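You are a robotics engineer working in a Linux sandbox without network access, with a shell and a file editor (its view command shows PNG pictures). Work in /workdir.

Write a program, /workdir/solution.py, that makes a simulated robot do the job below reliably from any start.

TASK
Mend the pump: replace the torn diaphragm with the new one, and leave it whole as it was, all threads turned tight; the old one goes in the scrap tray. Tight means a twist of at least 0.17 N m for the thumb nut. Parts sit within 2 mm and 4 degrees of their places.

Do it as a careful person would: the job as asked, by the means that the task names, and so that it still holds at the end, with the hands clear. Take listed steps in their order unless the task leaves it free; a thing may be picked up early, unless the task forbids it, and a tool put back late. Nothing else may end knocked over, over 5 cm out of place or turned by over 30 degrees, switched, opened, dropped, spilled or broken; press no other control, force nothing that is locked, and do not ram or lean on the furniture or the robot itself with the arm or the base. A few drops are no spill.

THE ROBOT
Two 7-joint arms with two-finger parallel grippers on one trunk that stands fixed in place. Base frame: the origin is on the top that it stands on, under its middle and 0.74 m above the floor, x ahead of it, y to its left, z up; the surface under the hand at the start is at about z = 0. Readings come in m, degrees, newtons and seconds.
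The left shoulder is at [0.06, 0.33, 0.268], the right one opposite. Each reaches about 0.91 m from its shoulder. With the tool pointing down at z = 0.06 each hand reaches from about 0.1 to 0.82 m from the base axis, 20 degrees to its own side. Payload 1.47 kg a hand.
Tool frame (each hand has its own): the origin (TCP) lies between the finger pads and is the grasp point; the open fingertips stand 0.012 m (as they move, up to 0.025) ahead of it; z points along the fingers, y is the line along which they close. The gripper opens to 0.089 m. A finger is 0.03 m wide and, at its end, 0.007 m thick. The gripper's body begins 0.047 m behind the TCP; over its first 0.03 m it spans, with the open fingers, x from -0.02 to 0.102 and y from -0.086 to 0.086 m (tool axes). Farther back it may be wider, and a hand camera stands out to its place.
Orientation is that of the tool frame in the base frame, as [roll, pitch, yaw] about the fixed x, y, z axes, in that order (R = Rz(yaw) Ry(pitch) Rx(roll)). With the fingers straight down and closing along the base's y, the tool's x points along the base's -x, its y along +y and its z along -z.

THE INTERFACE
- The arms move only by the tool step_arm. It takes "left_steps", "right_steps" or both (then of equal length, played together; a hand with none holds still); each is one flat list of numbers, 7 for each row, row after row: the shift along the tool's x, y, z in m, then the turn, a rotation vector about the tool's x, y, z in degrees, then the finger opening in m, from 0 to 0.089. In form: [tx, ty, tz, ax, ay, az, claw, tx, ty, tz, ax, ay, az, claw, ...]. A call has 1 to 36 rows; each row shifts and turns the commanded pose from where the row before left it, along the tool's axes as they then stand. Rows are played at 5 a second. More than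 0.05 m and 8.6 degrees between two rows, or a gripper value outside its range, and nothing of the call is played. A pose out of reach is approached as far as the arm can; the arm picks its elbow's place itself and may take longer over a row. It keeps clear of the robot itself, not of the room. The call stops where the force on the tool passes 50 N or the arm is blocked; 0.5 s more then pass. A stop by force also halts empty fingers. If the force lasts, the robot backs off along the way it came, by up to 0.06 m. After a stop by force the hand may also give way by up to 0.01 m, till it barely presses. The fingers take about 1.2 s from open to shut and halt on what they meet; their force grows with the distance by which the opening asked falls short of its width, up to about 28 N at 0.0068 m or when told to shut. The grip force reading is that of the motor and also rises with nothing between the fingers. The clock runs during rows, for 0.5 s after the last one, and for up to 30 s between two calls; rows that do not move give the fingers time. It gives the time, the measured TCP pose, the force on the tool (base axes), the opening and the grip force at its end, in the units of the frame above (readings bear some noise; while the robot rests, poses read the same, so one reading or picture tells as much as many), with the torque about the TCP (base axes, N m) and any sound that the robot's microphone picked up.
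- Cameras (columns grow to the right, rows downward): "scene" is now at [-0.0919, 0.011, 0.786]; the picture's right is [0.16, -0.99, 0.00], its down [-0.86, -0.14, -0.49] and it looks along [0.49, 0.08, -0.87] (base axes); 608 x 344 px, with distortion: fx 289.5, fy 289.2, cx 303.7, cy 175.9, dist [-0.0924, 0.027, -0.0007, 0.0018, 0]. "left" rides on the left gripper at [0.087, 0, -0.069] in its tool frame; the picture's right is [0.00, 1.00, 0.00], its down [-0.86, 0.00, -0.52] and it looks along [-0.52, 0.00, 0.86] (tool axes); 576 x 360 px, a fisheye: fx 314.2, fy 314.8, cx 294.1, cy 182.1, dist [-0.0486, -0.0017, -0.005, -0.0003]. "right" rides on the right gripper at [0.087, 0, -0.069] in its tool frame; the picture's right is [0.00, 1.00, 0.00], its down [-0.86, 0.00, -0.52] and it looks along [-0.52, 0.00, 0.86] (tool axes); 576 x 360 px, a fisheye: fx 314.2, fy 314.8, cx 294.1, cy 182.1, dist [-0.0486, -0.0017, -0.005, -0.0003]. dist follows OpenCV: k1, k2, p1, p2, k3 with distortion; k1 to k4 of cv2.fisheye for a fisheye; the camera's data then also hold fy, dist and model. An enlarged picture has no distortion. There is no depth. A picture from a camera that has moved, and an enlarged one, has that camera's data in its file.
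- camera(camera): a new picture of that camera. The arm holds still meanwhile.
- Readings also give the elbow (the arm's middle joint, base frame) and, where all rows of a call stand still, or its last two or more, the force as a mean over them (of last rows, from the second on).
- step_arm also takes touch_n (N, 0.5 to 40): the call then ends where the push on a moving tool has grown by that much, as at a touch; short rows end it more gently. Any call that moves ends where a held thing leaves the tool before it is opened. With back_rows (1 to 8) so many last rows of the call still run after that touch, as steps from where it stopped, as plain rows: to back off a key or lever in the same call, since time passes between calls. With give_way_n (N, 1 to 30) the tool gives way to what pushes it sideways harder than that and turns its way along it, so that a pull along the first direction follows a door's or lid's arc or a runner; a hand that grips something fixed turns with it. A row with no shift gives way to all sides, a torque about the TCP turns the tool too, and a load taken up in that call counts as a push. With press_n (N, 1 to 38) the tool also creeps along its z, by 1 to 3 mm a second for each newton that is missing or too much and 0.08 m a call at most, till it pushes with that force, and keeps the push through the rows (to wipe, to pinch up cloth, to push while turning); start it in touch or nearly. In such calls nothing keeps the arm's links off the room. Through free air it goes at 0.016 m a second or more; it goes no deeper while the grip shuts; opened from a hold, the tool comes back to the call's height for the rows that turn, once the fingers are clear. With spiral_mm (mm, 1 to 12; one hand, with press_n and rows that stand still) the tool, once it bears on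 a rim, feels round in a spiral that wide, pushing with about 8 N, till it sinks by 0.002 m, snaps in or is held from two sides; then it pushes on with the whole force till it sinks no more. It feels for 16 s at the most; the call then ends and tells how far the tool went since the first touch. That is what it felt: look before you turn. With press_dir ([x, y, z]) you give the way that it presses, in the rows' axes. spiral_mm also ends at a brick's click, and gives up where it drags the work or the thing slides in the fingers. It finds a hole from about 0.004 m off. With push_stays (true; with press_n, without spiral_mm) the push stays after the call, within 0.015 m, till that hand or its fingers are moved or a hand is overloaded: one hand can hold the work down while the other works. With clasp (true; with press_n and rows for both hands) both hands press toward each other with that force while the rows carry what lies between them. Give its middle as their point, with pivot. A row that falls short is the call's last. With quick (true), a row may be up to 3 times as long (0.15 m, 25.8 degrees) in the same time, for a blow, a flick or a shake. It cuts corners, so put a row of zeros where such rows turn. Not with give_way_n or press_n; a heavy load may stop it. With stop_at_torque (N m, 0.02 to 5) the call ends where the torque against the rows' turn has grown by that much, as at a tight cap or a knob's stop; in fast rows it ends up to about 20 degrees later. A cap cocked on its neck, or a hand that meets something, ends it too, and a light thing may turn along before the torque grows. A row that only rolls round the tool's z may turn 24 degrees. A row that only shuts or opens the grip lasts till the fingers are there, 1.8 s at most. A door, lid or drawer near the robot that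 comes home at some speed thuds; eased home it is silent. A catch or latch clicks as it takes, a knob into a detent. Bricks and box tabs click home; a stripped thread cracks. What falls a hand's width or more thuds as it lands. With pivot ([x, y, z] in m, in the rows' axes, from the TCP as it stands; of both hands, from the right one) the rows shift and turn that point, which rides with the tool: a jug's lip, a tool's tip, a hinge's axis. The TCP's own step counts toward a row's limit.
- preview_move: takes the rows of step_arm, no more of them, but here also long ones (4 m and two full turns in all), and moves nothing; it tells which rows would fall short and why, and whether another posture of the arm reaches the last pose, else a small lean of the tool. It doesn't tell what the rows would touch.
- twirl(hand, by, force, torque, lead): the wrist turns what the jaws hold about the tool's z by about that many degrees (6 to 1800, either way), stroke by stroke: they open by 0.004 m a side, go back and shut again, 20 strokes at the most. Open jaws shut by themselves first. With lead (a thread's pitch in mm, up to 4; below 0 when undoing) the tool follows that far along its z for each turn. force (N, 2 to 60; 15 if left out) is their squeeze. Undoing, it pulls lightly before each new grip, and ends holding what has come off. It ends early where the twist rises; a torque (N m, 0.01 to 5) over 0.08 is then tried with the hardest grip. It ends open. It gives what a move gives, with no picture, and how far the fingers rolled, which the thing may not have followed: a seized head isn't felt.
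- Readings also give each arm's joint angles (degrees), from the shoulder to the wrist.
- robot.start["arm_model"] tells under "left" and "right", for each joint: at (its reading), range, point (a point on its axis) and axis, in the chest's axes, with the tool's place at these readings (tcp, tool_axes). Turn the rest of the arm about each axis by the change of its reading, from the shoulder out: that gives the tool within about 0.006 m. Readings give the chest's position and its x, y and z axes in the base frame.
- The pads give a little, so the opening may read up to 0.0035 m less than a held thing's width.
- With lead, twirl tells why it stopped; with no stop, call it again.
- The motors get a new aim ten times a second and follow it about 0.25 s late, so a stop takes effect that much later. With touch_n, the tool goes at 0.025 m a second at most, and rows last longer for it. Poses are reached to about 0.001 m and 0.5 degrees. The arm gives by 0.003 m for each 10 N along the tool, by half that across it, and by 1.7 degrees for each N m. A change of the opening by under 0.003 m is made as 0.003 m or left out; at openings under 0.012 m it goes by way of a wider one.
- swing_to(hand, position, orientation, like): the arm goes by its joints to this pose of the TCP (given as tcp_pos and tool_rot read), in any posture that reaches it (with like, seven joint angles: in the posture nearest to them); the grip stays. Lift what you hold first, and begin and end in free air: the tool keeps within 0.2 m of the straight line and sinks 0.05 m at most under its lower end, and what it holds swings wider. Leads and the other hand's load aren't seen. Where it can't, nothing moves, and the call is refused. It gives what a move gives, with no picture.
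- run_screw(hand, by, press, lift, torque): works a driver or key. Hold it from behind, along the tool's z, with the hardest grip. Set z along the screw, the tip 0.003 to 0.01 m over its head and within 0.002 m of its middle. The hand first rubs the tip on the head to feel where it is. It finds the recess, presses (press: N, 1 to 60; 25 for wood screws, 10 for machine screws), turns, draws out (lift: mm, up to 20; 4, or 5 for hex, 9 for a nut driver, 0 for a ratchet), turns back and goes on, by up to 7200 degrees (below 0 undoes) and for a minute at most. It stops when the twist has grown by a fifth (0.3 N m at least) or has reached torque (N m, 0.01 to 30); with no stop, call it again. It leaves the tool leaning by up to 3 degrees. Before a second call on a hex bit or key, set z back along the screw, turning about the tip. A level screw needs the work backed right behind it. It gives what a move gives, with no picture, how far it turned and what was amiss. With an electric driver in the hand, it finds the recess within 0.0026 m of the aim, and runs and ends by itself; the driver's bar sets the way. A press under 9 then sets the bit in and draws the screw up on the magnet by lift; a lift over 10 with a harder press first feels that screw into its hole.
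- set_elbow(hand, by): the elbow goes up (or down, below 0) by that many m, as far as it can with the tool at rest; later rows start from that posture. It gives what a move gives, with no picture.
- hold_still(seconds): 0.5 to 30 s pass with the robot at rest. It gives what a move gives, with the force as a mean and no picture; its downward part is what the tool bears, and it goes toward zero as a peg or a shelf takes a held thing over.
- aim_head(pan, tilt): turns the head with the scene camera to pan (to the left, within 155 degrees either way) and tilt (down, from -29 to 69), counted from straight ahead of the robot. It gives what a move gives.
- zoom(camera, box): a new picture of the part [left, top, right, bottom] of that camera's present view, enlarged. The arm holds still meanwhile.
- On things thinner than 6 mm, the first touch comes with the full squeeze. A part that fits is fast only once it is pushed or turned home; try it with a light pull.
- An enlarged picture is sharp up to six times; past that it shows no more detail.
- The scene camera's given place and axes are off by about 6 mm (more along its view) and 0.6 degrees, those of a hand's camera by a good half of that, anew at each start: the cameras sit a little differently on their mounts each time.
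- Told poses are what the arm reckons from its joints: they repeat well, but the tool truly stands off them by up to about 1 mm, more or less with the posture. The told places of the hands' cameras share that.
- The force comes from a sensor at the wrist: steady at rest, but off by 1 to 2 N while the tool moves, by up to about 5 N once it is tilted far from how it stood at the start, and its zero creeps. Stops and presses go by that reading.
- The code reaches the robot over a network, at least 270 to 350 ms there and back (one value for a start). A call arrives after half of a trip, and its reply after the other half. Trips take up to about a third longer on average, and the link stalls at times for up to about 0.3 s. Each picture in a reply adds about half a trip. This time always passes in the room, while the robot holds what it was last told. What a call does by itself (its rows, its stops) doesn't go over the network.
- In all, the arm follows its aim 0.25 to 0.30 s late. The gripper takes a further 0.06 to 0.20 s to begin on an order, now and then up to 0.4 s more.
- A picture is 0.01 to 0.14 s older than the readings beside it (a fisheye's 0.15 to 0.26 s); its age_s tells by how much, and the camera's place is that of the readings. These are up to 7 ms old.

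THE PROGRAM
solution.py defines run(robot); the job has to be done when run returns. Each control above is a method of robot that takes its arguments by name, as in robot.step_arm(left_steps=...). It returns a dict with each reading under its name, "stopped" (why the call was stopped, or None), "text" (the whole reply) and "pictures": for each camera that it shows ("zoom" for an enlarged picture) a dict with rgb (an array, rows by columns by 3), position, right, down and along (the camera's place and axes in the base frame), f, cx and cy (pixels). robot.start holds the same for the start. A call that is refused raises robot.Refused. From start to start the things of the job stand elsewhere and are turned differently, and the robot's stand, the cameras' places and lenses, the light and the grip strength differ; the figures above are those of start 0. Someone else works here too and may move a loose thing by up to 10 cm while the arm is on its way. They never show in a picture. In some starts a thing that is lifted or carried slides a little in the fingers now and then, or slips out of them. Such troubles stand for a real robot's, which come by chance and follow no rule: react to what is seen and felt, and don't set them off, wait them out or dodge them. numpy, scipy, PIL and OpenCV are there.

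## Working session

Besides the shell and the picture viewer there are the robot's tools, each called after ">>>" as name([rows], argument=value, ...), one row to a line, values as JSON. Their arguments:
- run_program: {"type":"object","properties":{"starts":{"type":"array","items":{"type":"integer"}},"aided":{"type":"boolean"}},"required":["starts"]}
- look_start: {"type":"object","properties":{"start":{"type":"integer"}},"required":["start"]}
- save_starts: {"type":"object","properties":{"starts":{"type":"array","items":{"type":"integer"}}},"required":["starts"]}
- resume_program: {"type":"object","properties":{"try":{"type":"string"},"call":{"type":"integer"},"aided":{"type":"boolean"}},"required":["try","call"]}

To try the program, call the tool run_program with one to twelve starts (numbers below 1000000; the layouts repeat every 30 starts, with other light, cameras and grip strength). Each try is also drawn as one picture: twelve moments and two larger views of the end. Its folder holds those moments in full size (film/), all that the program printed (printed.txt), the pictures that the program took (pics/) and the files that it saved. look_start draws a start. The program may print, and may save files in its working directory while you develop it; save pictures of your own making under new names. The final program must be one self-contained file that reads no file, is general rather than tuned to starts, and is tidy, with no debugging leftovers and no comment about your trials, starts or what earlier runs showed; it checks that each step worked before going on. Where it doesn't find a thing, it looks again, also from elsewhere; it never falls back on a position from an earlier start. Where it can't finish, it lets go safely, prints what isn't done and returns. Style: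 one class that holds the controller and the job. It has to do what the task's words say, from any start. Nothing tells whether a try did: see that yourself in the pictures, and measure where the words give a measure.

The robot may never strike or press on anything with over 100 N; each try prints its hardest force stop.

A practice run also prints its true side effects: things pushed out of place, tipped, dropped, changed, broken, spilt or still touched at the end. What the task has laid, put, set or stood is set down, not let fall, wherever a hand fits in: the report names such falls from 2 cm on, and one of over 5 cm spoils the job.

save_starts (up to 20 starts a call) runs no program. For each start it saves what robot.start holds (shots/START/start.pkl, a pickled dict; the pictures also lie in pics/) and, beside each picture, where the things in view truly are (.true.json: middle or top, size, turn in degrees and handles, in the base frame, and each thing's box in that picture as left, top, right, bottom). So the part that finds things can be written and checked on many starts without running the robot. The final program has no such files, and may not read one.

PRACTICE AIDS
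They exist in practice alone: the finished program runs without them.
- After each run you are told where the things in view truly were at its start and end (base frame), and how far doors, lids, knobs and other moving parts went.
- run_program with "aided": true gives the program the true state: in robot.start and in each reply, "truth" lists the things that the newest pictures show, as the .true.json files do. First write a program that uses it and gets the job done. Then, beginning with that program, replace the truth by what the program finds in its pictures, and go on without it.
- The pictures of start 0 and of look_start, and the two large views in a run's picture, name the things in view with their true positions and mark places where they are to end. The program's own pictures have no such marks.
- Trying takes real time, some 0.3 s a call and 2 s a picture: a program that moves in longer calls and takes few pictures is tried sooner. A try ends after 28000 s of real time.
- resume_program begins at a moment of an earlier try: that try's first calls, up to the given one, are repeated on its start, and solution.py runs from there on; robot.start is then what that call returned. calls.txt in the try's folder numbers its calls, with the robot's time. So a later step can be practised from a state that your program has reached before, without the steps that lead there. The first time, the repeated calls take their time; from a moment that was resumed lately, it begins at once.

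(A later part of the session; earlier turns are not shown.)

View /workdir/runs/040_start208/film.png

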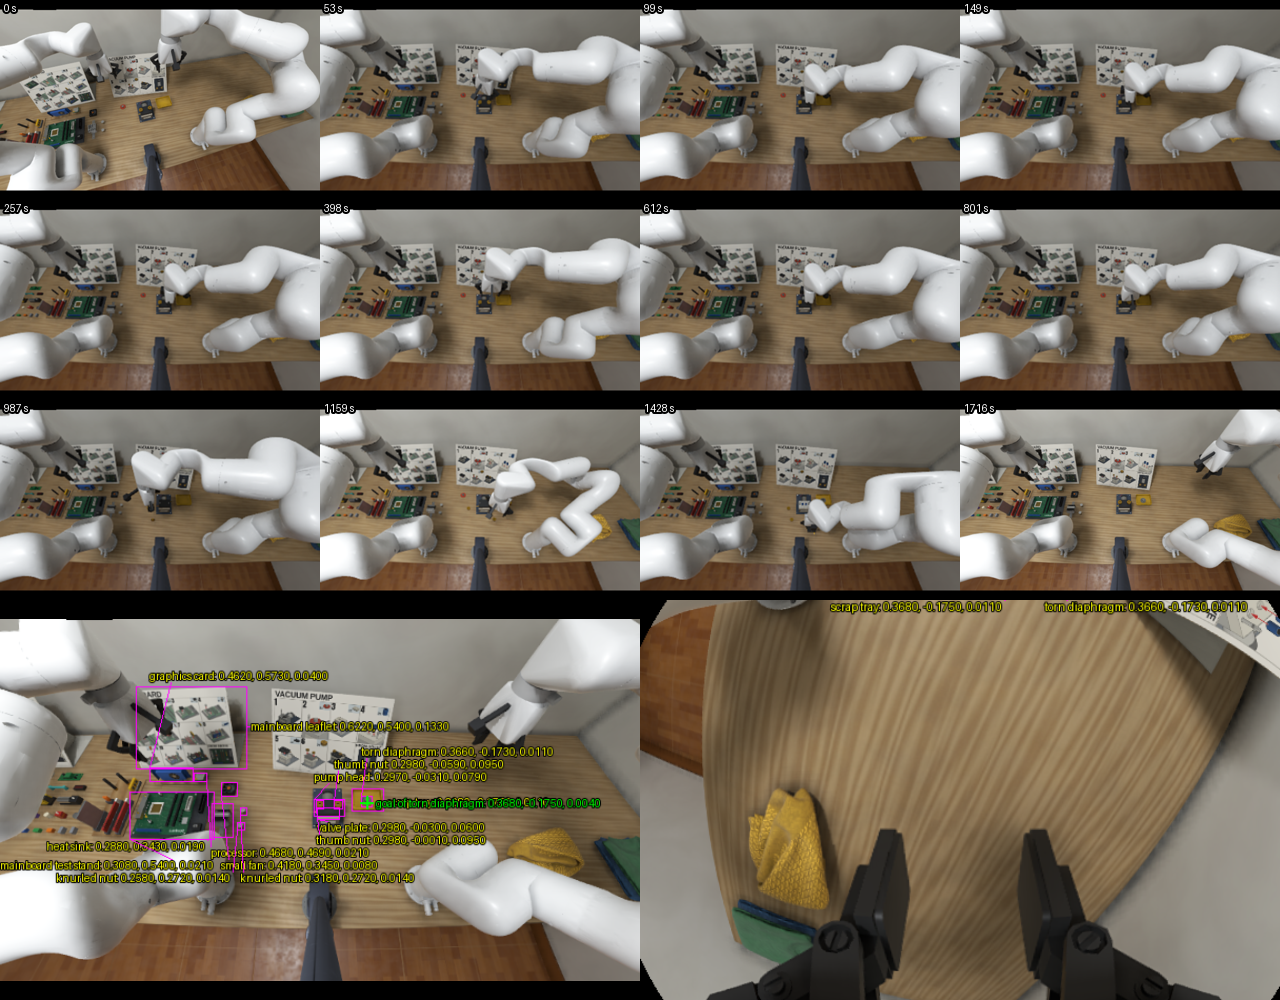

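```bash
cd /workdir && cmp main.py solution.py && echo same && ls runs/040_start208 && cat runs/040_start208/printed.txt | head -50 && wc -l runs/040_start208/calls.txt && sed -n 1,140p runs/040_start208/calls.txt | cut -c1-170
```

```text
same
calls.txt
film
film.png
pics
printed.txt
solution.py
The second thumb nut has left the fingers.
The second thumb nut has left the fingers.
The new diaphragm has slid in the fingers.
The first thumb nut bears a twist of 0.33 N m.
The second thumb nut bears a twist of 0.34 N m.
The pump is mended.
827 runs/040_start208/calls.txt
1 3.0 s step_arm
2 5.6 s step_arm
3 7.1 s aim_head
4 7.4 s camera
5 7.8 s zoom
6 20.2 s step_arm
7 21.4 s step_arm
8 22.7 s hold_still
9 23.0 s zoom
10 27.6 s step_arm
11 28.9 s hold_still
12 29.2 s zoom
13 32.9 s step_arm
14 34.1 s hold_still
15 34.4 s zoom
16 38.0 s step_arm
17 39.3 s hold_still
18 39.6 s zoom
19 42.0 s step_arm
20 46.9 s step_arm
21 51.3 s step_arm
22 53.4 s step_arm
23 54.6 s hold_still
24 55.0 s zoom
25 57.3 s step_arm
26 58.6 s hold_still
27 58.9 s zoom
28 62.4 s step_arm
29 63.7 s hold_still
30 64.0 s zoom
31 67.4 s step_arm
32 68.7 s hold_still
33 69.0 s zoom
34 71.6 s step_arm
35 72.6 s step_arm
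36 73.9 s step_arm
37 75.0 s step_arm
38 77.6 s step_arm
39 79.2 s step_arm
40 82.7 s step_arm
41 84.1 s step_arm
42 87.7 s step_arm
43 89.2 s step_arm
44 92.6 s step_arm
45 93.8 s step_arm
46 97.3 s step_arm
47 98.9 s step_arm
48 102.4 s step_arm
49 103.8 s step_arm
50 107.2 s step_arm
51 108.9 s step_arm
52 112.3 s step_arm
53 113.6 s step_arm
54 117.0 s step_arm
55 118.4 s step_arm
56 121.9 s step_arm
57 123.3 s step_arm
58 126.8 s step_arm
59 128.2 s step_arm
60 131.6 s step_arm
61 133.1 s step_arm
62 136.5 s step_arm
63 138.2 s step_arm
64 141.6 s step_arm
65 143.1 s step_arm
66 144.1 s step_arm
67 146.0 s step_arm
68 149.5 s step_arm
69 151.3 s step_arm
70 153.2 s step_arm
71 153.9 s preview_move
72 155.4 s step_arm
73 157.2 s step_arm
74 165.1 s step_arm
75 166.3 s hold_still
76 166.7 s zoom
77 167.2 s preview_move
78 170.4 s step_arm
79 171.7 s hold_still
80 172.0 s zoom
81 172.4 s preview_move
82 175.7 s step_arm
83 177.0 s hold_still
84 177.3 s zoom
85 177.8 s preview_move
86 181.0 s step_arm
87 182.3 s hold_still
88 182.6 s zoom
89 192.1 s step_arm
90 193.3 s step_arm
91 194.4 s step_arm
92 195.4 s step_arm
93 198.1 s step_arm
94 199.8 s step_arm
95 203.2 s step_arm
96 204.4 s step_arm
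97 207.9 s step_arm
98 209.5 s step_arm
99 213.0 s step_arm
100 214.4 s step_arm
101 217.8 s step_arm
102 219.5 s step_arm
103 222.9 s step_arm
104 224.3 s step_arm
105 227.8 s step_arm
106 229.4 s step_arm
107 232.9 s step_arm
108 234.3 s step_arm
109 237.9 s step_arm
110 239.3 s step_arm
111 242.7 s step_arm
112 244.0 s step_arm
113 247.5 s step_arm
114 249.1 s step_arm
115 252.6 s step_arm
116 253.8 s step_arm
117 257.3 s step_arm
118 258.9 s step_arm
119 262.4 s step_arm
120 263.8 s step_arm
121 264.9 s step_arm
122 266.7 s step_arm
123 270.1 s step_arm
124 271.8 s step_arm
125 273.4 s step_arm
126 274.2 s preview_move
127 275.8 s step_arm
128 277.6 s step_arm
129 285.5 s step_arm
130 286.8 s hold_still
131 287.1 s zoom
132 287.6 s preview_move
133 290.9 s step_arm
134 292.2 s hold_still
135 292.5 s zoom
136 292.9 s preview_move
137 296.2 s step_arm
138 297.5 s hold_still
139 297.9 s zoom
140 298.3 s preview_move
```

```bash
cd /workdir && sed -n 1,520p main.py
```

```text
"""Mend the pump: take it apart, swap the diaphragm, build it up again and tighten the nuts.

Things are described as a few solids each. The same description is used to find a thing in a
picture (by colour first, then by its edges) and to keep the gripper clear of it.
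Poses are 4 x 4 matrices in the base frame, in metres; angles are in degrees.
"""
from contextlib import suppress
from itertools import islice, product
from types import SimpleNamespace as Record

import cv2
import numpy as np
from numpy.linalg import inv, norm
from scipy.spatial.transform import Rotation

MM = 0.001
SIDE = {"left": 1, "right": -1}
OTHER = {"left": "right", "right": "left"}
SHOULDER = np.array([0.06, 0.33])
REST = np.array([0.33, 0.42, 0.35])     # the left hand's place out of the way
MEETING = np.array([0.33, 0, 0.34])     # where one hand passes a part to the other
TRAVEL_Z = 0.15                         # the TCP clears the pump here, with any part in hand
VIEW_Z = 0.25                           # the hand's camera takes in much of the bench from here
HOVER_TIPS = 0.04                       # the fingertips clear every loose part here
STUD_TOP = 0.098
WIDE_OPEN = 0.089
THREAD_PITCH = 1 * MM
THREAD_LENGTH = 6 * MM                  # how far a nut rises before it is free
STROKE = 300                            # wrist roll between two grips of a nut
STROKES = 12                            # more than the thread's length takes
TWIST_AIM = 0.32                        # N m; a nut is tight from 0.17 on, but single readings chatter
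TWIST_LEAST = 0.24                      # enough where the fingers slip on the knurl before that
CELL = 3 * MM                           # the bench is mapped in cells of this size
LEVEL = 2 * MM                          # and the room over it in layers of this height
BENCH = np.stack(np.meshgrid(np.arange(-0.1, 0.7, CELL), np.arange(-0.6, 0.6, CELL)), axis=-1)
TRIES = 5


def frame(shift=(0, 0, 0), turn=(0, 0, 0)):
    pose = np.eye(4)
    pose[:3, :3] = Rotation.from_rotvec(turn, degrees=True).as_matrix()
    pose[:3, 3] = shift
    return pose


def upright(position, yaw=0):
    return frame(position, (0, 0, yaw))


def pointing_down(position, heading):
    """The tool pose with the fingers straight down and the camera's side toward the heading."""
    return upright(position, heading) @ frame(turn=(180, 0, 0))


def raised(pose, height):
    return frame((0, 0, height)) @ pose


def apply(pose, points):
    return points @ np.swapaxes(pose[..., :3, :3], -1, -2) + pose[..., None, :3, 3]


def yaw_of(pose):
    return np.degrees(np.arctan2(pose[1, 0], pose[0, 0]))


def turn_of(pose):
    return Rotation.from_matrix(pose[:3, :3]).as_rotvec(degrees=True)


def turn_between(before, after):
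    """The shortest turn that takes one direction to another."""
    axis = np.cross(before, after) + (0, 1e-12, 0)
    return axis / norm(axis) * np.degrees(np.arctan2(norm(axis), np.dot(before, after)))


def tilt_of(pose):
    return norm(turn_between((0, 0, 1), pose[:3, 2]))


def lean_of(tool):
    return turn_between((0, 0, -1), tool[:3, 2])


def heading_of(tool):
    return yaw_of(frame(turn=-lean_of(tool)) @ tool)


def wrap(angle, period=360):
    return (angle + period / 2) % period - period / 2


def ramp(value, low, high):
    return np.clip((value - low) / (high - low), 0, 1)


def span(half, step):
    return np.arange(-(half // step), half // step + 1) * step


def some(points, count):
    """An even scatter from among many points."""
    return points[(np.arange(count) * 0.618034 % 1 * len(points)).astype(int)]


def block(x, y, z, colour=None, corner=0, wall=np.inf, edges=True):
    """An upright solid from its extents in mm, with rounded corners and hollow if asked."""
    low, high = np.sort(np.array([x, y, z], float) * MM, axis=1).T
    return Record(middle=(low + high) / 2, half=(high - low) / 2, corner=corner * MM,
                  wall=wall * MM, colour=colour, edges=edges)


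def disc(radius, z, colour=None, y=0, **more):
    return block((-radius, radius), (y - radius, y + radius), z, colour, radius, **more)


def corners_of(solid):
    return solid.middle + solid.half * list(product((-1, 1), repeat=3))


def probes_of(solid):
    """Points all through a solid's box, about a centimetre apart."""
    steps = [np.linspace(-half, half, int(half / 0.006) + 2) for half in solid.half]
    return solid.middle + list(product(*steps))


def rim(solid):
    """Points along a solid's outline in plan, and the outline's direction at each."""
    straight, radius = solid.half[:2] - solid.corner, solid.corner
    points, tangents = [], []
    for quarter, signs in enumerate([(1, 1), (-1, 1), (-1, -1), (1, -1)]):
        count = int(np.ceil(radius / MM))
        angles = (quarter + (np.arange(count) + 0.5) / max(count, 1)) * np.pi / 2
        for normal in np.c_[np.cos(angles), np.sin(angles)]:
            points.append(straight * signs + radius * normal)
            tangents.append((-normal[1], normal[0]))
        along = np.array([(-1, 0), (0, -1), (1, 0), (0, 1)][quarter])
        start = straight * signs + radius * np.array([along[1], -along[0]])
        for distance in np.arange(MM, 2 * straight[quarter % 2], 2 * MM):
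            points.append(start + distance * along)
            tangents.append(along)
    return np.array(points) + solid.middle[:2], np.array(tangents, float)


def solid_at(solids, points, margin=0.0):
    """The index of the last solid that holds each point, or -1."""
    index = np.full(points.shape[:-1], -1)
    for number, solid in enumerate(solids):
        beyond = np.abs(points - solid.middle) - solid.half
        plan = beyond[..., :2] + solid.corner
        gap = norm(np.maximum(plan, 0), axis=-1) + np.minimum(plan.max(-1), 0) - solid.corner
        index[(gap < margin) & (gap > -solid.wall - margin) & (beyond[..., 2] < min(margin, 0))] = number
    return index


def shadowed(solids, points, eye):
    """Which points have one of the solids between them and the eye."""
    hidden = np.zeros(len(points), bool)
    rays = eye - points + 1e-9
    for solid in solids:
        walls = np.array([(solid.middle + side * solid.half - points) / rays for side in (-1, 1)])
        enter, leave = np.maximum(walls.min(0).max(1), 0), walls.max(0).min(1)
        hit = (leave > enter) & ~hidden
        shares = np.linspace(enter[hit], leave[hit], 14, axis=1)[:, 1:-1, None]
        hidden[hit] = (solid_at([solid], points[hit, None] + shares * rays[hit, None], -0.05 * MM) == 0).any(1)
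    return hidden


def top_of(thing, pose, plan, margin=0.0):
    """The height of a thing's upper surface over points in plan, and the solid that forms it."""
    heights = apply(pose, thing.corners)[:, 2]
    levels = np.arange(heights.max() - MM / 2, heights.min(), -MM)
    columns = np.dstack([np.repeat(plan[:, None], len(levels), 1), np.tile(levels, (len(plan), 1))])
    index = solid_at(thing.solids, apply(inv(pose), columns), margin)
    first = (index >= 0).argmax(1)
    index = index[np.arange(len(plan)), first]
    return np.where(index >= 0, levels[first] + MM / 2, 0), index


def handle(side, middle, width, depth, pitches=(0, 0), slides=(0,), yaw=-90, makeshift=False):
    """A place to grip a thing, in mm: the fingertips go from that side to a depth past the middle.

    The tool may be pitched about the line between its pads within the given range, and slid along.
    A makeshift handle only serves to get the thing out of a tight spot.
    """
    turn = frame(turn={"above": (180, 0, 0), "beside": (90, 0, 0), "below": (0, 0, 0)}[side])
    return Record(side=side, pose=upright(np.array(middle) * MM, yaw) @ turn, width=width * MM, depth=depth * MM,
                  opening=min((width + (20 if width > 50 else 16)) * MM, WIDE_OPEN), makeshift=makeshift,
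                  pitches=np.arange(pitches[0], pitches[1] + 1, 10), slides=np.array(slides) * MM)


def describe(name, solids, period, threaded=False, handles=(), **more):
    """A thing with its edges; period is the turn after which it looks the same (0: round)."""
    edges, tangents = [], []
    for solid in (s for s in solids if s.edges):
        low, high = solid.middle[2] - solid.half[2], solid.middle[2] + solid.half[2]
        points, along = rim(solid)
        for z in (low, high):
            edges += [(*point, z) for point in points]
            tangents += [(*direction, 0) for direction in along]
        if not solid.corner:
            for signs, z in product(product((-1, 1), (-1, 1)), np.arange(low + MM, high, 2 * MM)):
                edges.append((*(solid.middle[:2] + solid.half[:2] * signs), z))
                tangents.append((0, 0, 1))
    edges = np.array(edges)
    return Record(name=name, solids=solids, period=period, edges=edges, tangents=np.array(tangents),
                  corners=np.concatenate([corners_of(solid) for solid in solids]),
                  radius=norm(edges[:, :2], axis=1).max(), height=edges[:, 2].max(),
                  middle=np.array([(0, 0, edges[:, 2].max() / 2)]), colour=solids[0].colour,
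                  threaded=threaded, handles=handles, pose=None, lost=False, **more)


class PumpMender:
    """The controller of both arms and the job that it does."""

    def __init__(self, robot):
        self.robot = robot
        self.state = robot.start
        self.hand = "left"
        self.opening = {hand: min(robot.start[hand + "_finger_gap"], WIDE_OPEN) for hand in SIDE}
        self.mount = {hand: inv(self.tool(hand)) @ self.told_pose(robot.start["pictures"][hand])
                      for hand in SIDE}
        self.usual_joints = {hand: list(robot.start[hand + "_joint angles"]) for hand in SIDE}
        self.scene_shift = np.eye(4)
        self.bench_colour = {}
        self.pump_for = {}
        self.clutter = np.zeros(BENCH.shape[:2])
        self.held = None
        self.in_hand = None
        self.held_gap = 0.0
        self.clearness = 1.0
        self.describe_things()

    # ------------------------------------------------------------------ the things of the job

    def describe_things(self):
        """Sizes in mm. The pump's x runs from its stack to its motor, its y along the studs."""
        wide, long, studs, valves = (-27, 27), (-37, 37), (-29, 29), (-11.5, 11.5)
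        base = [block((-40, 125), (-55, 55), (0, 4), "slate"), block((27, 95), (-17, 17), (4, 45), edges=False)]
        base += [disc(3, (50, STUD_TOP / MM), y=y) for y in studs]

        def plate(z):
            return ([block(wide, long, (z, z + 20), "pale")] + [disc(3.5, (z, z + 20), y=y) for y in studs]
                    + [disc(7.45, (z + 14, z + 20), y=y) for y in valves] + [disc(14, (z, z + 11))])

        def head(z):
            barbs = [block((-19 * s, -13 * s), (37 * s, 50 * s), (z + 6, z + 12), "brass", edges=False)
                     for s in (-1, 1)]
            return ([block(wide, long, (z, z + 18), "dark")] + [disc(3.5, (z, z + 18), y=y) for y in studs]
                    + [disc(8.2, (z, z + 10), y=y) for y in valves] + barbs)

        def nut(z, y=0):
            return [disc(7, (z, z + 5), "brass", y), disc(12.5, (z + 5, z + 15), "brass", y),
                    disc(3.25, (z, z + 15), y=y)]

        def part(name, solids, period, y, z, handles, threaded=False):
            top = handles[0]
            grip_z = top.pose[2, 3] - top.depth + self.fingertip(top.width)
            return describe(name, solids, period, threaded, handles, seat=frame((0, y * MM, z * MM)),
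                            opening=top.opening, grip_z=grip_z)

        def slab(name, solids, z, height):
            return part(name, solids, 180, 0, z, [
                handle("above", (0, 0, height / 2), 54, height / 2 - 3, (-20, 60), (0, -18, 18)),
                handle("below", (0, 22, height / 2), 54, 1, (-20, 20)),
                handle("beside", (17, 0, height / 2), height, 6, (-40, 40), (0, -18, 18)),
                handle("above", (0, 0, height - 4), 74, 1, (-20, 20), yaw=0, makeshift=True),
                handle("below", (0, 0, 4), 74, 1, (-20, 20), yaw=0, makeshift=True)])

        def diaphragm(name, colour):
            return part(name, [disc(21, (0, 4), colour), disc(8, (4, 14))], 0, 0, 46, [
                handle("above", (0, 0, 10), 16, 4), handle("above", (0, 0, 11), 16, 1, (-20, 20)),
                handle("below", (0, 0, 2), 42, 1, (-20, 20))])

        self.whole_pump = describe("pump", base + [block(wide, long, (4, 50), "pale")]
                                   + plate(50) + head(70) + nut(88, -29) + nut(88, 29), 360)
        self.pump = describe("pump body", base + [block(wide, long, (4, 46)), block(wide, long, (46, 50), wall=5)], 360)
        self.tray = describe("scrap tray", [block((-50, 50), (-38, 38), (0, 4), "brass", 7, edges=False),
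                                            block((-53, 53), (-40.5, 40.5), (0, 20), "brass", 8, 3, edges=False),
                                            block((-55, 55), (-42.5, 42.5), (20, 20.5), "brass", 10, 4)], 180)
        self.old = diaphragm("torn diaphragm", "pale")
        self.new = diaphragm("new diaphragm", "red")
        self.plate = slab("valve plate", plate(0), 50, 20)
        self.head = slab("pump head", head(0), 70, 18)
        self.nuts = [part(name + " thumb nut", nut(0), 0, y, 88, [
            handle("above", (0, 0, 10), 24, 6.5, (-20, 200)), handle("below", (0, 0, 2.5), 14, 1),
            handle("beside", (0, 0, 7.5), 15, 6, makeshift=True)], True)
            for name, y in zip(("first", "second"), studs)]
        self.valves = [part(name + " valve", [disc(7, (0, 16), "blue"), disc(4.5, (15, 16), "dark")], 0, y, 64, [
            handle("above", (0, 0, 12), 14, 4, (-20, 100)), handle("below", (0, 0, 4), 14, 1),
            handle("beside", (0, 0, 8), 16, 4, makeshift=True)])
            for name, y in zip(("first", "second"), valves)]
        self.things = [self.pump, self.tray, self.old, self.new, self.plate, self.head, *self.nuts, *self.valves]

    def others(self, thing):
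        """The other things that stand at known places."""
        return [other for other in self.things
                if other is not thing and other is not self.held and other.pose is not None and not other.lost]

    def seat_of(self, thing):
        return self.pump.pose @ thing.seat

    def risen(self, thing):
        return thing.pose[2, 3] - self.seat_of(thing)[2, 3]

    def on_seat(self, thing):
        """Whether the thing was last known to be at its place in the pump, or above it."""
        offset = inv(self.seat_of(thing)) @ thing.pose
        square = not thing.period or abs(wrap(yaw_of(offset), 180)) < 8
        return square and tilt_of(offset) < 8 and norm(offset[:2, 3]) < 3 * MM and offset[2, 3] > -5 * MM

    @staticmethod
    def fingertip(gap):
        """How far the fingertips stand ahead of the TCP at an opening."""
        return np.interp(gap, (0.024, 0.04, 0.054, 0.07, 0.089), (0.0254, 0.0244, 0.0224, 0.0189, 0.0124))

    def fingers(self, gap):
        """The fingers and their links at an opening, as solids in the tool frame."""
        tip, inner = self.fingertip(gap) / MM, gap / MM / 2
        parts = [(13, 0, 8, 0), (16, 0, 15, 15), (18, 4, 30, 35), (20, 15, 50, 52)]
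        return [block((-half, half), (side * (inner + near), side * (inner + far)), (tip - back - 25, tip - back))
                for (half, near, far, back), side in product(parts, (-1, 1))]

    def hand_probes(self, *gaps):
        """Points of the whole hand and wrist, with the fingers at these openings."""
        body = [block((-20, 102), (-86, 86), (-77, -47)), block((-45, 45), (-45, 45), (-200, -130))]
        return np.concatenate([probes_of(solid) for solid in sum(map(self.fingers, gaps), body)])

    # ------------------------------------------------------------------ moving

    def call(self, control, **arguments):
        self.state = getattr(self.robot, control)(**arguments)
        return self.state["stopped"]

    def read(self, name):
        return np.array(self.state[f"{self.hand}_{name}"])

    def tool(self, hand=None):
        hand = hand or self.hand
        turn = Rotation.from_euler("xyz", self.state[hand + "_tool_rot"], degrees=True)
        return frame(self.state[hand + "_tcp_pos"], turn.as_rotvec(degrees=True))

    def wind(self):
        """How far the wrist is from the middle of its range; it grows with the heading."""
        return SIDE[self.hand] * self.read("joint angles")[6]

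    def flat(self, steps):
        """Rows in whole tenths of a millimetre and of a degree; each makes up for the one before."""
        rows, owed = [], np.eye(4)
        for step in steps:
            wanted = owed @ step
            shift, turn = wanted[:3, 3].round(4), turn_of(wanted).round(1)
            owed = inv(frame(shift, turn)) @ wanted
            rows += [*shift, *turn, self.opening[self.hand]]
        return {self.hand + "_steps": [float(value) for value in rows]}

    def play(self, steps, **options):
        """Plays steps given in the tool frame. Returns why they were stopped, or None."""
        for first in range(0, len(steps), 36):
            stopped = self.call("step_arm", **self.flat(steps[first:first + 36]), **options)
            if stopped:
                return stopped
        return None

    def steps_to(self, goal, pace, turn_pace=8.0):
        """A straight way to a pose that turns the way round in which the wrist has room."""
        start = self.tool()
        turn = wrap(heading_of(goal) - heading_of(start) + self.wind()) - self.wind()
        shift, tilt = goal[:3, 3] - start[:3, 3], lean_of(goal) - lean_of(start)
        count = int(max(norm(shift) / pace, (abs(turn) + norm(tilt)) / turn_pace)) + 1
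        poses = [frame(start[:3, 3] + share * shift, lean_of(start) + share * tilt)
                 @ pointing_down((0, 0, 0), heading_of(start) + share * turn)
                 for share in np.linspace(0, 1, count + 1)]
        return [inv(before) @ after for before, after in zip(poses, poses[1:])]

    def move(self, goal, pace=0.03, **options):
        return self.play(self.steps_to(goal, pace), **options)

    def lift(self, height, pace=0.02, **options):
        return self.move(raised(self.tool(), height), pace, **options)

    def roll(self, angle, advance=0.0, pace=23.5, **options):
        count = int(abs(angle) / pace) + 1
        return self.play([frame((0, 0, advance / count), (0, 0, angle / count))] * count, **options)

    def jaws(self, opening):
        self.opening[self.hand] = min(opening, WIDE_OPEN)
        self.play([frame()])

    def reaches(self, goal):
        """Whether the arm can get over a pose, down to it and up again."""
        drop = max(TRAVEL_Z - goal[2, 3], 0)
        steps = self.steps_to(raised(goal, drop), 0.05, 20)
        steps += [frame(goal[2, :3] * way * drop / 3) for way in (-1, -1, -1, 1, 1, 1)]
        return "short" not in self.robot.preview_move(**self.flat(steps))["text"]

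    def goes_to(self, goal):
        way = inv(self.tool()) @ goal
        if norm(way[:3, 3]) < 3 * MM and norm(turn_of(way)) < 1.5:
            return True
        return not self.move(goal) and norm(self.tool()[:3, 3] - goal[:3, 3]) < 5 * MM

    def travel(self, goal, opening=None):
        """Goes up, sets an empty hand's opening, and goes over and down. Returns whether it got there."""
        start, points = self.tool(), self.hand_probes(0.04)
        if self.held:
            points = np.r_[points, apply(self.in_hand, self.held.edges)]
        poses = [start, goal]
        if norm(lean_of(start)) > 20:
            poses.insert(1, pointing_down(start[:3, 3], heading_of(start)))
        safe = max(TRAVEL_Z, *(STUD_TOP + 0.02 - (points @ pose[2, :3]).min() for pose in poses))
        level = max(safe, min(max(start[2, 3], goal[2, 3]), VIEW_Z))
        up, *over = [raised(pose, max(level - pose[2, 3], 0)) for pose in poses]
        if not self.goes_to(up) and self.tool()[2, 3] < safe:
            return False
        if self.held is None and opening not in (None, self.opening[self.hand]):
            self.jaws(opening)
        return all(self.goes_to(leg) for leg in (*over, goal))

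    def cramped(self):
        """Whether the arm has worked itself toward the end of a joint, or has flipped its wrist."""
        joints = self.read("joint angles")
        return max(abs(joints[0]), abs(joints[2]), abs(joints[4]) + 30) > 120 or joints[5] < 0

    def rest(self):
        """Parks the hand, with the arm in its usual posture. Returns whether it is out of the way."""
        goal = pointing_down(REST * (1, SIDE[self.hand], 1), -110 * SIDE[self.hand])
        if (not self.travel(goal) or self.cramped()) and self.held is None and self.tool()[2, 3] > 0.2:
            orientation = Rotation.from_matrix(goal[:3, :3]).as_euler("xyz", degrees=True)
            with suppress(self.robot.Refused):
                self.call("swing_to", hand=self.hand, position=goal[:3, 3].tolist(),
                          orientation=orientation.tolist(), like=self.usual_joints[self.hand])
        return norm(self.tool()[:3, 3] - goal[:3, 3]) < 0.05

    def use(self, hand):
        if hand != self.hand and not self.rest():
            raise RuntimeError(f"the {self.hand} arm cannot get out of the way")
        self.hand = hand
        self.pump.pose = self.pump_for.get(hand, self.pump.pose)

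    def ease(self, hand, places):
        """How far places in plan lie inside the part of the bench on which a hand works well."""
        places = np.asarray(places)[..., :2] * (1, SIDE[hand])
        distance = norm(places - SHOULDER, axis=-1)
        return np.min([distance - 0.21, 0.72 - distance, places @ (1, 0.6) - 0.08], axis=0)

    def workable_near(self, place):
        workable = BENCH[self.ease(self.hand, BENCH) > 0]
        return workable[norm(workable - place[:2], axis=1).argmin()]

    def use_hand_for(self, *places):
        """Keeps the present hand if it reaches the places well, else takes the better one."""
        ease = {hand: self.ease(hand, places).min() for hand in SIDE}
        if self.held is None and ease[self.hand] < 0.03:
            self.use(max(ease, key=ease.get))
        if self.held is None and self.cramped():
            self.rest()

    # ------------------------------------------------------------------ pictures

    @staticmethod
    def told_pose(picture):
        pose = np.eye(4)
        pose[:3] = np.stack([picture[key] for key in ("right", "down", "along", "position")], axis=1)
        return pose

    def look(self, middle, radius, camera=None):
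        """An enlarged picture of a ball of that radius, with the maps that finding needs."""
        camera = camera or self.hand
        if camera == "scene":
            lens = self.robot.camera(camera=camera)["pictures"][camera]
            pose = self.scene_shift @ self.told_pose(lens)
        else:
            self.call("hold_still", seconds=0.5)
            lens = self.robot.start["pictures"][camera]
            pose = self.tool() @ self.mount[camera]
        ray = apply(inv(pose), np.array([middle]))[0]
        size = np.array(lens["rgb"].shape[1::-1])
        centre = lens["f"] * np.arctan2(ray[:2], ray[2]) + (lens["cx"], lens["cy"])
        half = np.clip(lens["f"] * np.arctan(radius / norm(ray)), 30, size[1] / 2)
        centre = np.clip(centre, half, size - half)
        box = [int(value) for value in (*(centre - half), *(centre + half))]
        picture = self.robot.zoom(camera=camera, box=box)["pictures"]["zoom"]
        view = Record(camera=camera, pose=pose, tool=self.tool(), gap=float(self.read("finger_gap")),
                      rgb=picture["rgb"].astype(np.float32), f=picture["f"],
                      centre=np.array([picture["cx"], picture["cy"]]))
        self.prepare(view)
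        return view

    def prepare(self, view):
        """Marks what the gripper hides and sorts the colours, relative to the bench's own."""
        view.hidden = np.zeros(view.rgb.shape[:2], np.float32)
        if view.camera != "scene":
            for solid in self.fingers(view.gap):
                self.cover(view, view.hidden, apply(view.tool, corners_of(solid)))
        red, green, blue = np.log(cv2.GaussianBlur(view.rgb, (0, 0), 1) + 4).transpose(2, 0, 1)
        tones = np.dstack([red - green, blue - green, green])
        if view.camera not in self.bench_colour:
            usual = np.median(tones[::4, ::4], axis=(0, 1))
            self.bench_colour[view.camera] = np.median(tones[norm((tones - usual)[..., :2], axis=2) < 0.2], axis=0)
        warm, cool, light = (tones - self.bench_colour[view.camera]).transpose(2, 0, 1)
        grey = ramp(cool, 0.04, 0.16) * ramp(warm, -0.6, -0.45)
        glare = ramp(view.rgb.max(2), 232, 248)
        colours = dict(bench=ramp(abs(warm), 0.2, 0.12) * ramp(abs(cool), 0.26, 0.16) * ramp(light, -1.1, -0.8),
                       red=ramp(warm, 0.28, 0.45) * ramp(cool, -0.5, -0.3),
                       brass=np.maximum(ramp(cool, -0.25, -0.5), 0.6 * glare),
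                       blue=ramp(warm, -0.4, -0.6),
                       slate=ramp(cool, 0.25, 0.42) * ramp(light, -0.1, -0.4),
                       dark=grey * ramp(light, -0.3, -0.6),
                       pale=grey * ramp(light, -0.8, -0.5))
        view.colours = {name: (share * (1 - view.hidden)).astype(np.float32) for name, share in colours.items()}

    @staticmethod
    def project(view, points):
        return view.f * points[..., :2] / np.maximum(points[..., 2:], 0.01) + view.centre

    def cover(self, view, mask, points):
        pixels = self.project(view, apply(inv(view.pose), points))
        cv2.fillConvexPoly(mask, cv2.convexHull(pixels.round().astype(np.int32)), 1)
```

```bash
cd /workdir && sed -n 140,560p runs/040_start208/calls.txt | awk '{printf "%s:%s:%s  ", $1,$2,substr($4,1,5)} NR%10==0{print ""}'; echo; ls runs/040_start208/pics | grep -v json | tr '\n' ' '; ls runs/040_start208/film
```

```text
140:298.3:previ  141:301.6:step_  142:302.9:hold_  143:303.2:zoom  144:313.2:step_  145:314.4:step_  146:315.5:step_  147:316.5:step_  148:319.2:step_  149:320.8:step_  
150:324.2:step_  151:325.7:step_  152:329.1:step_  153:330.5:step_  154:334.0:step_  155:335.4:step_  156:338.9:step_  157:340.3:step_  158:343.8:step_  159:345.2:step_  
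160:348.7:step_  161:350.3:step_  162:353.7:step_  163:355.2:step_  164:358.6:step_  165:360.1:step_  166:363.5:step_  167:364.9:step_  168:368.4:step_  169:370.0:step_  
170:373.6:step_  171:375.0:step_  172:376.1:step_  173:377.9:step_  174:381.4:step_  175:383.1:step_  176:384.7:step_  177:385.5:previ  178:386.9:step_  179:388.8:step_  
180:396.6:step_  181:397.9:hold_  182:398.2:zoom  183:398.7:previ  184:401.9:step_  185:403.2:hold_  186:403.5:zoom  187:404.0:previ  188:407.2:step_  189:408.5:hold_  
190:408.8:zoom  191:409.4:previ  192:412.7:step_  193:414.0:hold_  194:414.3:zoom  195:423.8:step_  196:425.1:step_  197:426.1:step_  198:427.2:step_  199:429.8:step_  
200:431.5:step_  201:434.9:step_  202:436.4:step_  203:439.8:step_  204:441.2:step_  205:444.7:step_  206:446.2:step_  207:449.6:step_  208:451.0:step_  209:454.5:step_  
210:455.9:step_  211:459.4:step_  212:461.2:step_  213:464.7:step_  214:465.9:step_  215:469.4:step_  216:471.0:step_  217:474.4:step_  218:475.9:step_  219:479.4:step_  
220:481.1:step_  221:484.5:step_  222:485.9:step_  223:489.4:step_  224:491.1:step_  225:494.5:step_  226:495.9:step_  227:497.0:step_  228:498.9:step_  229:502.3:step_  
230:503.9:step_  231:505.6:step_  232:506.3:previ  233:507.8:step_  234:509.6:step_  235:517.4:step_  236:518.7:hold_  237:519.0:zoom  238:519.5:previ  239:522.7:step_  
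240:524.0:hold_  241:524.4:zoom  242:524.9:previ  243:528.1:step_  244:529.4:hold_  245:529.7:zoom  246:530.2:previ  247:533.4:step_  248:534.7:hold_  249:535.0:zoom  
250:544.6:step_  251:545.9:step_  252:546.9:step_  253:547.9:step_  254:550.6:step_  255:552.2:step_  256:555.8:step_  257:557.3:step_  258:560.8:step_  259:562.5:step_  
260:566.0:step_  261:567.4:step_  262:571.0:step_  263:572.7:step_  264:576.1:step_  265:577.6:step_  266:581.0:step_  267:582.5:step_  268:585.9:step_  269:587.3:step_  
270:590.9:step_  271:592.4:step_  272:595.8:step_  273:597.3:step_  274:600.7:step_  275:602.4:step_  276:605.8:step_  277:607.0:step_  278:610.5:step_  279:611.9:step_  
280:615.4:step_  281:616.8:step_  282:617.8:step_  283:619.7:step_  284:623.1:step_  285:624.8:step_  286:626.8:step_  287:627.6:previ  288:629.8:step_  289:631.7:step_  
290:639.6:step_  291:641.0:hold_  292:641.2:zoom  293:641.7:previ  294:645.0:step_  295:646.3:hold_  296:646.6:zoom  297:647.1:previ  298:650.3:step_  299:651.6:hold_  
300:651.9:zoom  301:652.4:previ  302:655.6:step_  303:656.9:hold_  304:657.3:zoom  305:667.0:step_  306:668.3:step_  307:669.3:step_  308:670.4:step_  309:673.0:step_  
310:674.4:step_  311:677.9:step_  312:679.1:step_  313:682.6:step_  314:684.2:step_  315:687.7:step_  316:689.0:step_  317:692.4:step_  318:693.9:step_  319:697.4:step_  
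320:698.6:step_  321:702.3:step_  322:704.1:step_  323:707.6:step_  324:708.8:step_  325:712.3:step_  326:713.7:step_  327:717.2:step_  328:718.6:step_  329:722.0:step_  
330:723.7:step_  331:727.1:step_  332:728.6:step_  333:732.0:step_  334:733.7:step_  335:737.1:step_  336:738.5:step_  337:739.6:step_  338:741.2:step_  339:744.9:step_  
340:746.7:step_  341:748.3:step_  342:749.1:previ  343:750.5:step_  344:752.4:step_  345:760.2:step_  346:761.5:hold_  347:761.8:zoom  348:762.2:previ  349:765.5:step_  
350:766.8:hold_  351:767.1:zoom  352:767.6:previ  353:771.6:step_  354:772.9:hold_  355:773.2:zoom  356:773.7:previ  357:777.0:step_  358:778.3:hold_  359:778.6:zoom  
360:788.1:step_  361:789.4:step_  362:790.4:step_  363:791.5:step_  364:794.1:step_  365:795.8:step_  366:799.2:step_  367:800.6:step_  368:804.1:step_  369:805.7:step_  
370:809.2:step_  371:810.6:step_  372:814.1:step_  373:815.5:step_  374:819.0:step_  375:820.4:step_  376:823.9:step_  377:825.5:step_  378:828.9:step_  379:830.4:step_  
380:833.8:step_  381:835.2:step_  382:838.7:step_  383:840.1:step_  384:843.5:step_  385:845.2:step_  386:848.6:step_  387:850.0:step_  388:853.5:step_  389:854.9:step_  
390:858.3:step_  391:859.8:step_  392:860.8:step_  393:862.5:step_  394:866.0:step_  395:867.4:step_  396:870.9:step_  397:872.4:step_  398:874.0:step_  399:875.8:previ  
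400:879.5:step_  401:881.0:step_  402:883.6:step_  403:885.5:step_  404:887.1:step_  405:888.8:step_  406:890.4:step_  407:892.8:step_  408:893.9:step_  409:896.5:step_  
410:898.2:step_  411:901.6:step_  412:903.1:step_  413:906.5:step_  414:907.9:step_  415:911.5:step_  416:912.9:step_  417:916.6:step_  418:918.2:step_  419:921.8:step_  
420:923.2:step_  421:926.7:step_  422:928.3:step_  423:931.7:step_  424:933.0:step_  425:936.4:step_  426:938.1:step_  427:941.5:step_  428:943.0:step_  429:946.4:step_  
430:947.8:step_  431:951.3:step_  432:952.5:step_  433:956.1:step_  434:957.5:step_  435:961.0:step_  436:962.4:step_  437:963.4:step_  438:965.1:step_  439:968.5:step_  
440:970.2:step_  441:973.6:step_  442:975.1:step_  443:976.6:step_  444:978.5:previ  445:981.9:step_  446:983.5:step_  447:985.1:step_  448:987.0:step_  449:988.3:hold_  
450:988.6:zoom  451:990.0:previ  452:993.2:step_  453:994.8:step_  454:996.1:hold_  455:996.5:zoom  456:996.9:previ  457:1000.2:step_  458:1001.5:hold_  459:1001.8:zoom  
460:1002.3:previ  461:1005.5:step_  462:1006.8:hold_  463:1007.1:zoom  464:1007.6:previ  465:1010.8:step_  466:1012.2:hold_  467:1012.5:zoom  468:1020.6:previ  469:1022.9:step_  
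470:1030.3:step_  471:1031.8:step_  472:1032.8:step_  473:1035.4:step_  474:1037.1:step_  475:1042.7:step_  476:1044.5:previ  477:1044.8:previ  478:1045.1:previ  479:1049.4:step_  
480:1050.8:step_  481:1053.4:step_  482:1056.4:step_  483:1058.3:step_  484:1059.3:step_  485:1063.2:step_  486:1065.0:step_  487:1067.4:step_  488:1068.7:step_  489:1070.0:hold_  
490:1070.3:zoom  491:1074.6:step_  492:1080.0:swing  493:1080.8:previ  494:1085.9:step_  495:1087.5:step_  496:1088.9:hold_  497:1089.2:zoom  498:1089.6:previ  499:1092.9:step_  
500:1094.2:hold_  501:1094.5:zoom  502:1095.0:previ  503:1098.4:step_  504:1099.7:hold_  505:1100.0:zoom  506:1100.5:previ  507:1104.5:step_  508:1105.9:hold_  509:1106.2:zoom  
510:1114.0:previ  511:1116.2:step_  512:1124.2:step_  513:1126.9:step_  514:1128.0:step_  515:1130.6:step_  516:1132.5:step_  517:1135.5:step_  518:1137.4:step_  519:1138.4:step_  
520:1140.5:step_  521:1142.3:step_  522:1144.2:step_  523:1145.4:step_  524:1146.7:hold_  525:1147.0:zoom  526:1148.3:previ  527:1152.2:step_  528:1153.8:step_  529:1155.1:hold_  
530:1155.4:zoom  531:1155.9:previ  532:1159.2:step_  533:1160.5:hold_  534:1160.8:zoom  535:1161.3:previ  536:1164.5:step_  537:1165.8:hold_  538:1166.2:zoom  539:1166.6:previ  
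540:1169.9:step_  541:1171.2:hold_  542:1171.5:zoom  543:1179.3:previ  544:1181.5:step_  545:1188.0:step_  546:1189.4:step_  547:1190.8:hold_  548:1191.1:zoom  549:1192.4:step_  
550:1195.3:step_  551:1197.0:step_  552:1198.2:hold_  553:1198.5:zoom  554:1200.5:previ  555:1202.5:step_  556:1205.0:step_  557:1206.5:step_  558:1209.1:step_  559:1211.8:step_  
560:1213.3:step_  
000_left.png 000_right.png 000_scene.png 005_scene.png 006_zoom.png 011_zoom.png 015_zoom.png 019_zoom.png 023_zoom.png 031_zoom.png 035_zoom.png 039_zoom.png 043_zoom.png 098_zoom.png 102_zoom.png 107_zoom.png 111_zoom.png 162_zoom.png 166_zoom.png 170_zoom.png 175_zoom.png 219_zoom.png 223_zoom.png 227_zoom.png 231_zoom.png 278_zoom.png 283_zoom.png 287_zoom.png 291_zoom.png 337_zoom.png 342_zoom.png 346_zoom.png 350_zoom.png 396_zoom.png 400_zoom.png 404_zoom.png 408_zoom.png 504_zoom.png 509_zoom.png 513_zoom.png 517_zoom.png 521_zoom.png 545_zoom.png 552_zoom.png 556_zoom.png 561_zoom.png 565_zoom.png 581_zoom.png 586_zoom.png 591_zoom.png 595_zoom.png 599_zoom.png 605_zoom.png 610_zoom.png 661_zoom.png 669_zoom.png 671_zoom.png 676_zoom.png 681_zoom.png 686_zoom.png 691_zoom.png 699_zoom.png 705_zoom.png 710_zoom.png 715_zoom.png 723_zoom.png 726_zoom.png 732_zoom.png 738_zoom.png 743_zoom.png 750_zoom.png 756_zoom.png 761_zoom.png 766_zoom.png 823_zoom.png 828_zoom.png 833_zoom.png 00_0s.png
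01_53s.png
02_99s.png
03_149s.png
04_257s.png
05_398s.png
06_612s.png
07_801s.png
08_987s.png
09_1159s.png
10_1428s.png
11_1716s.png
```

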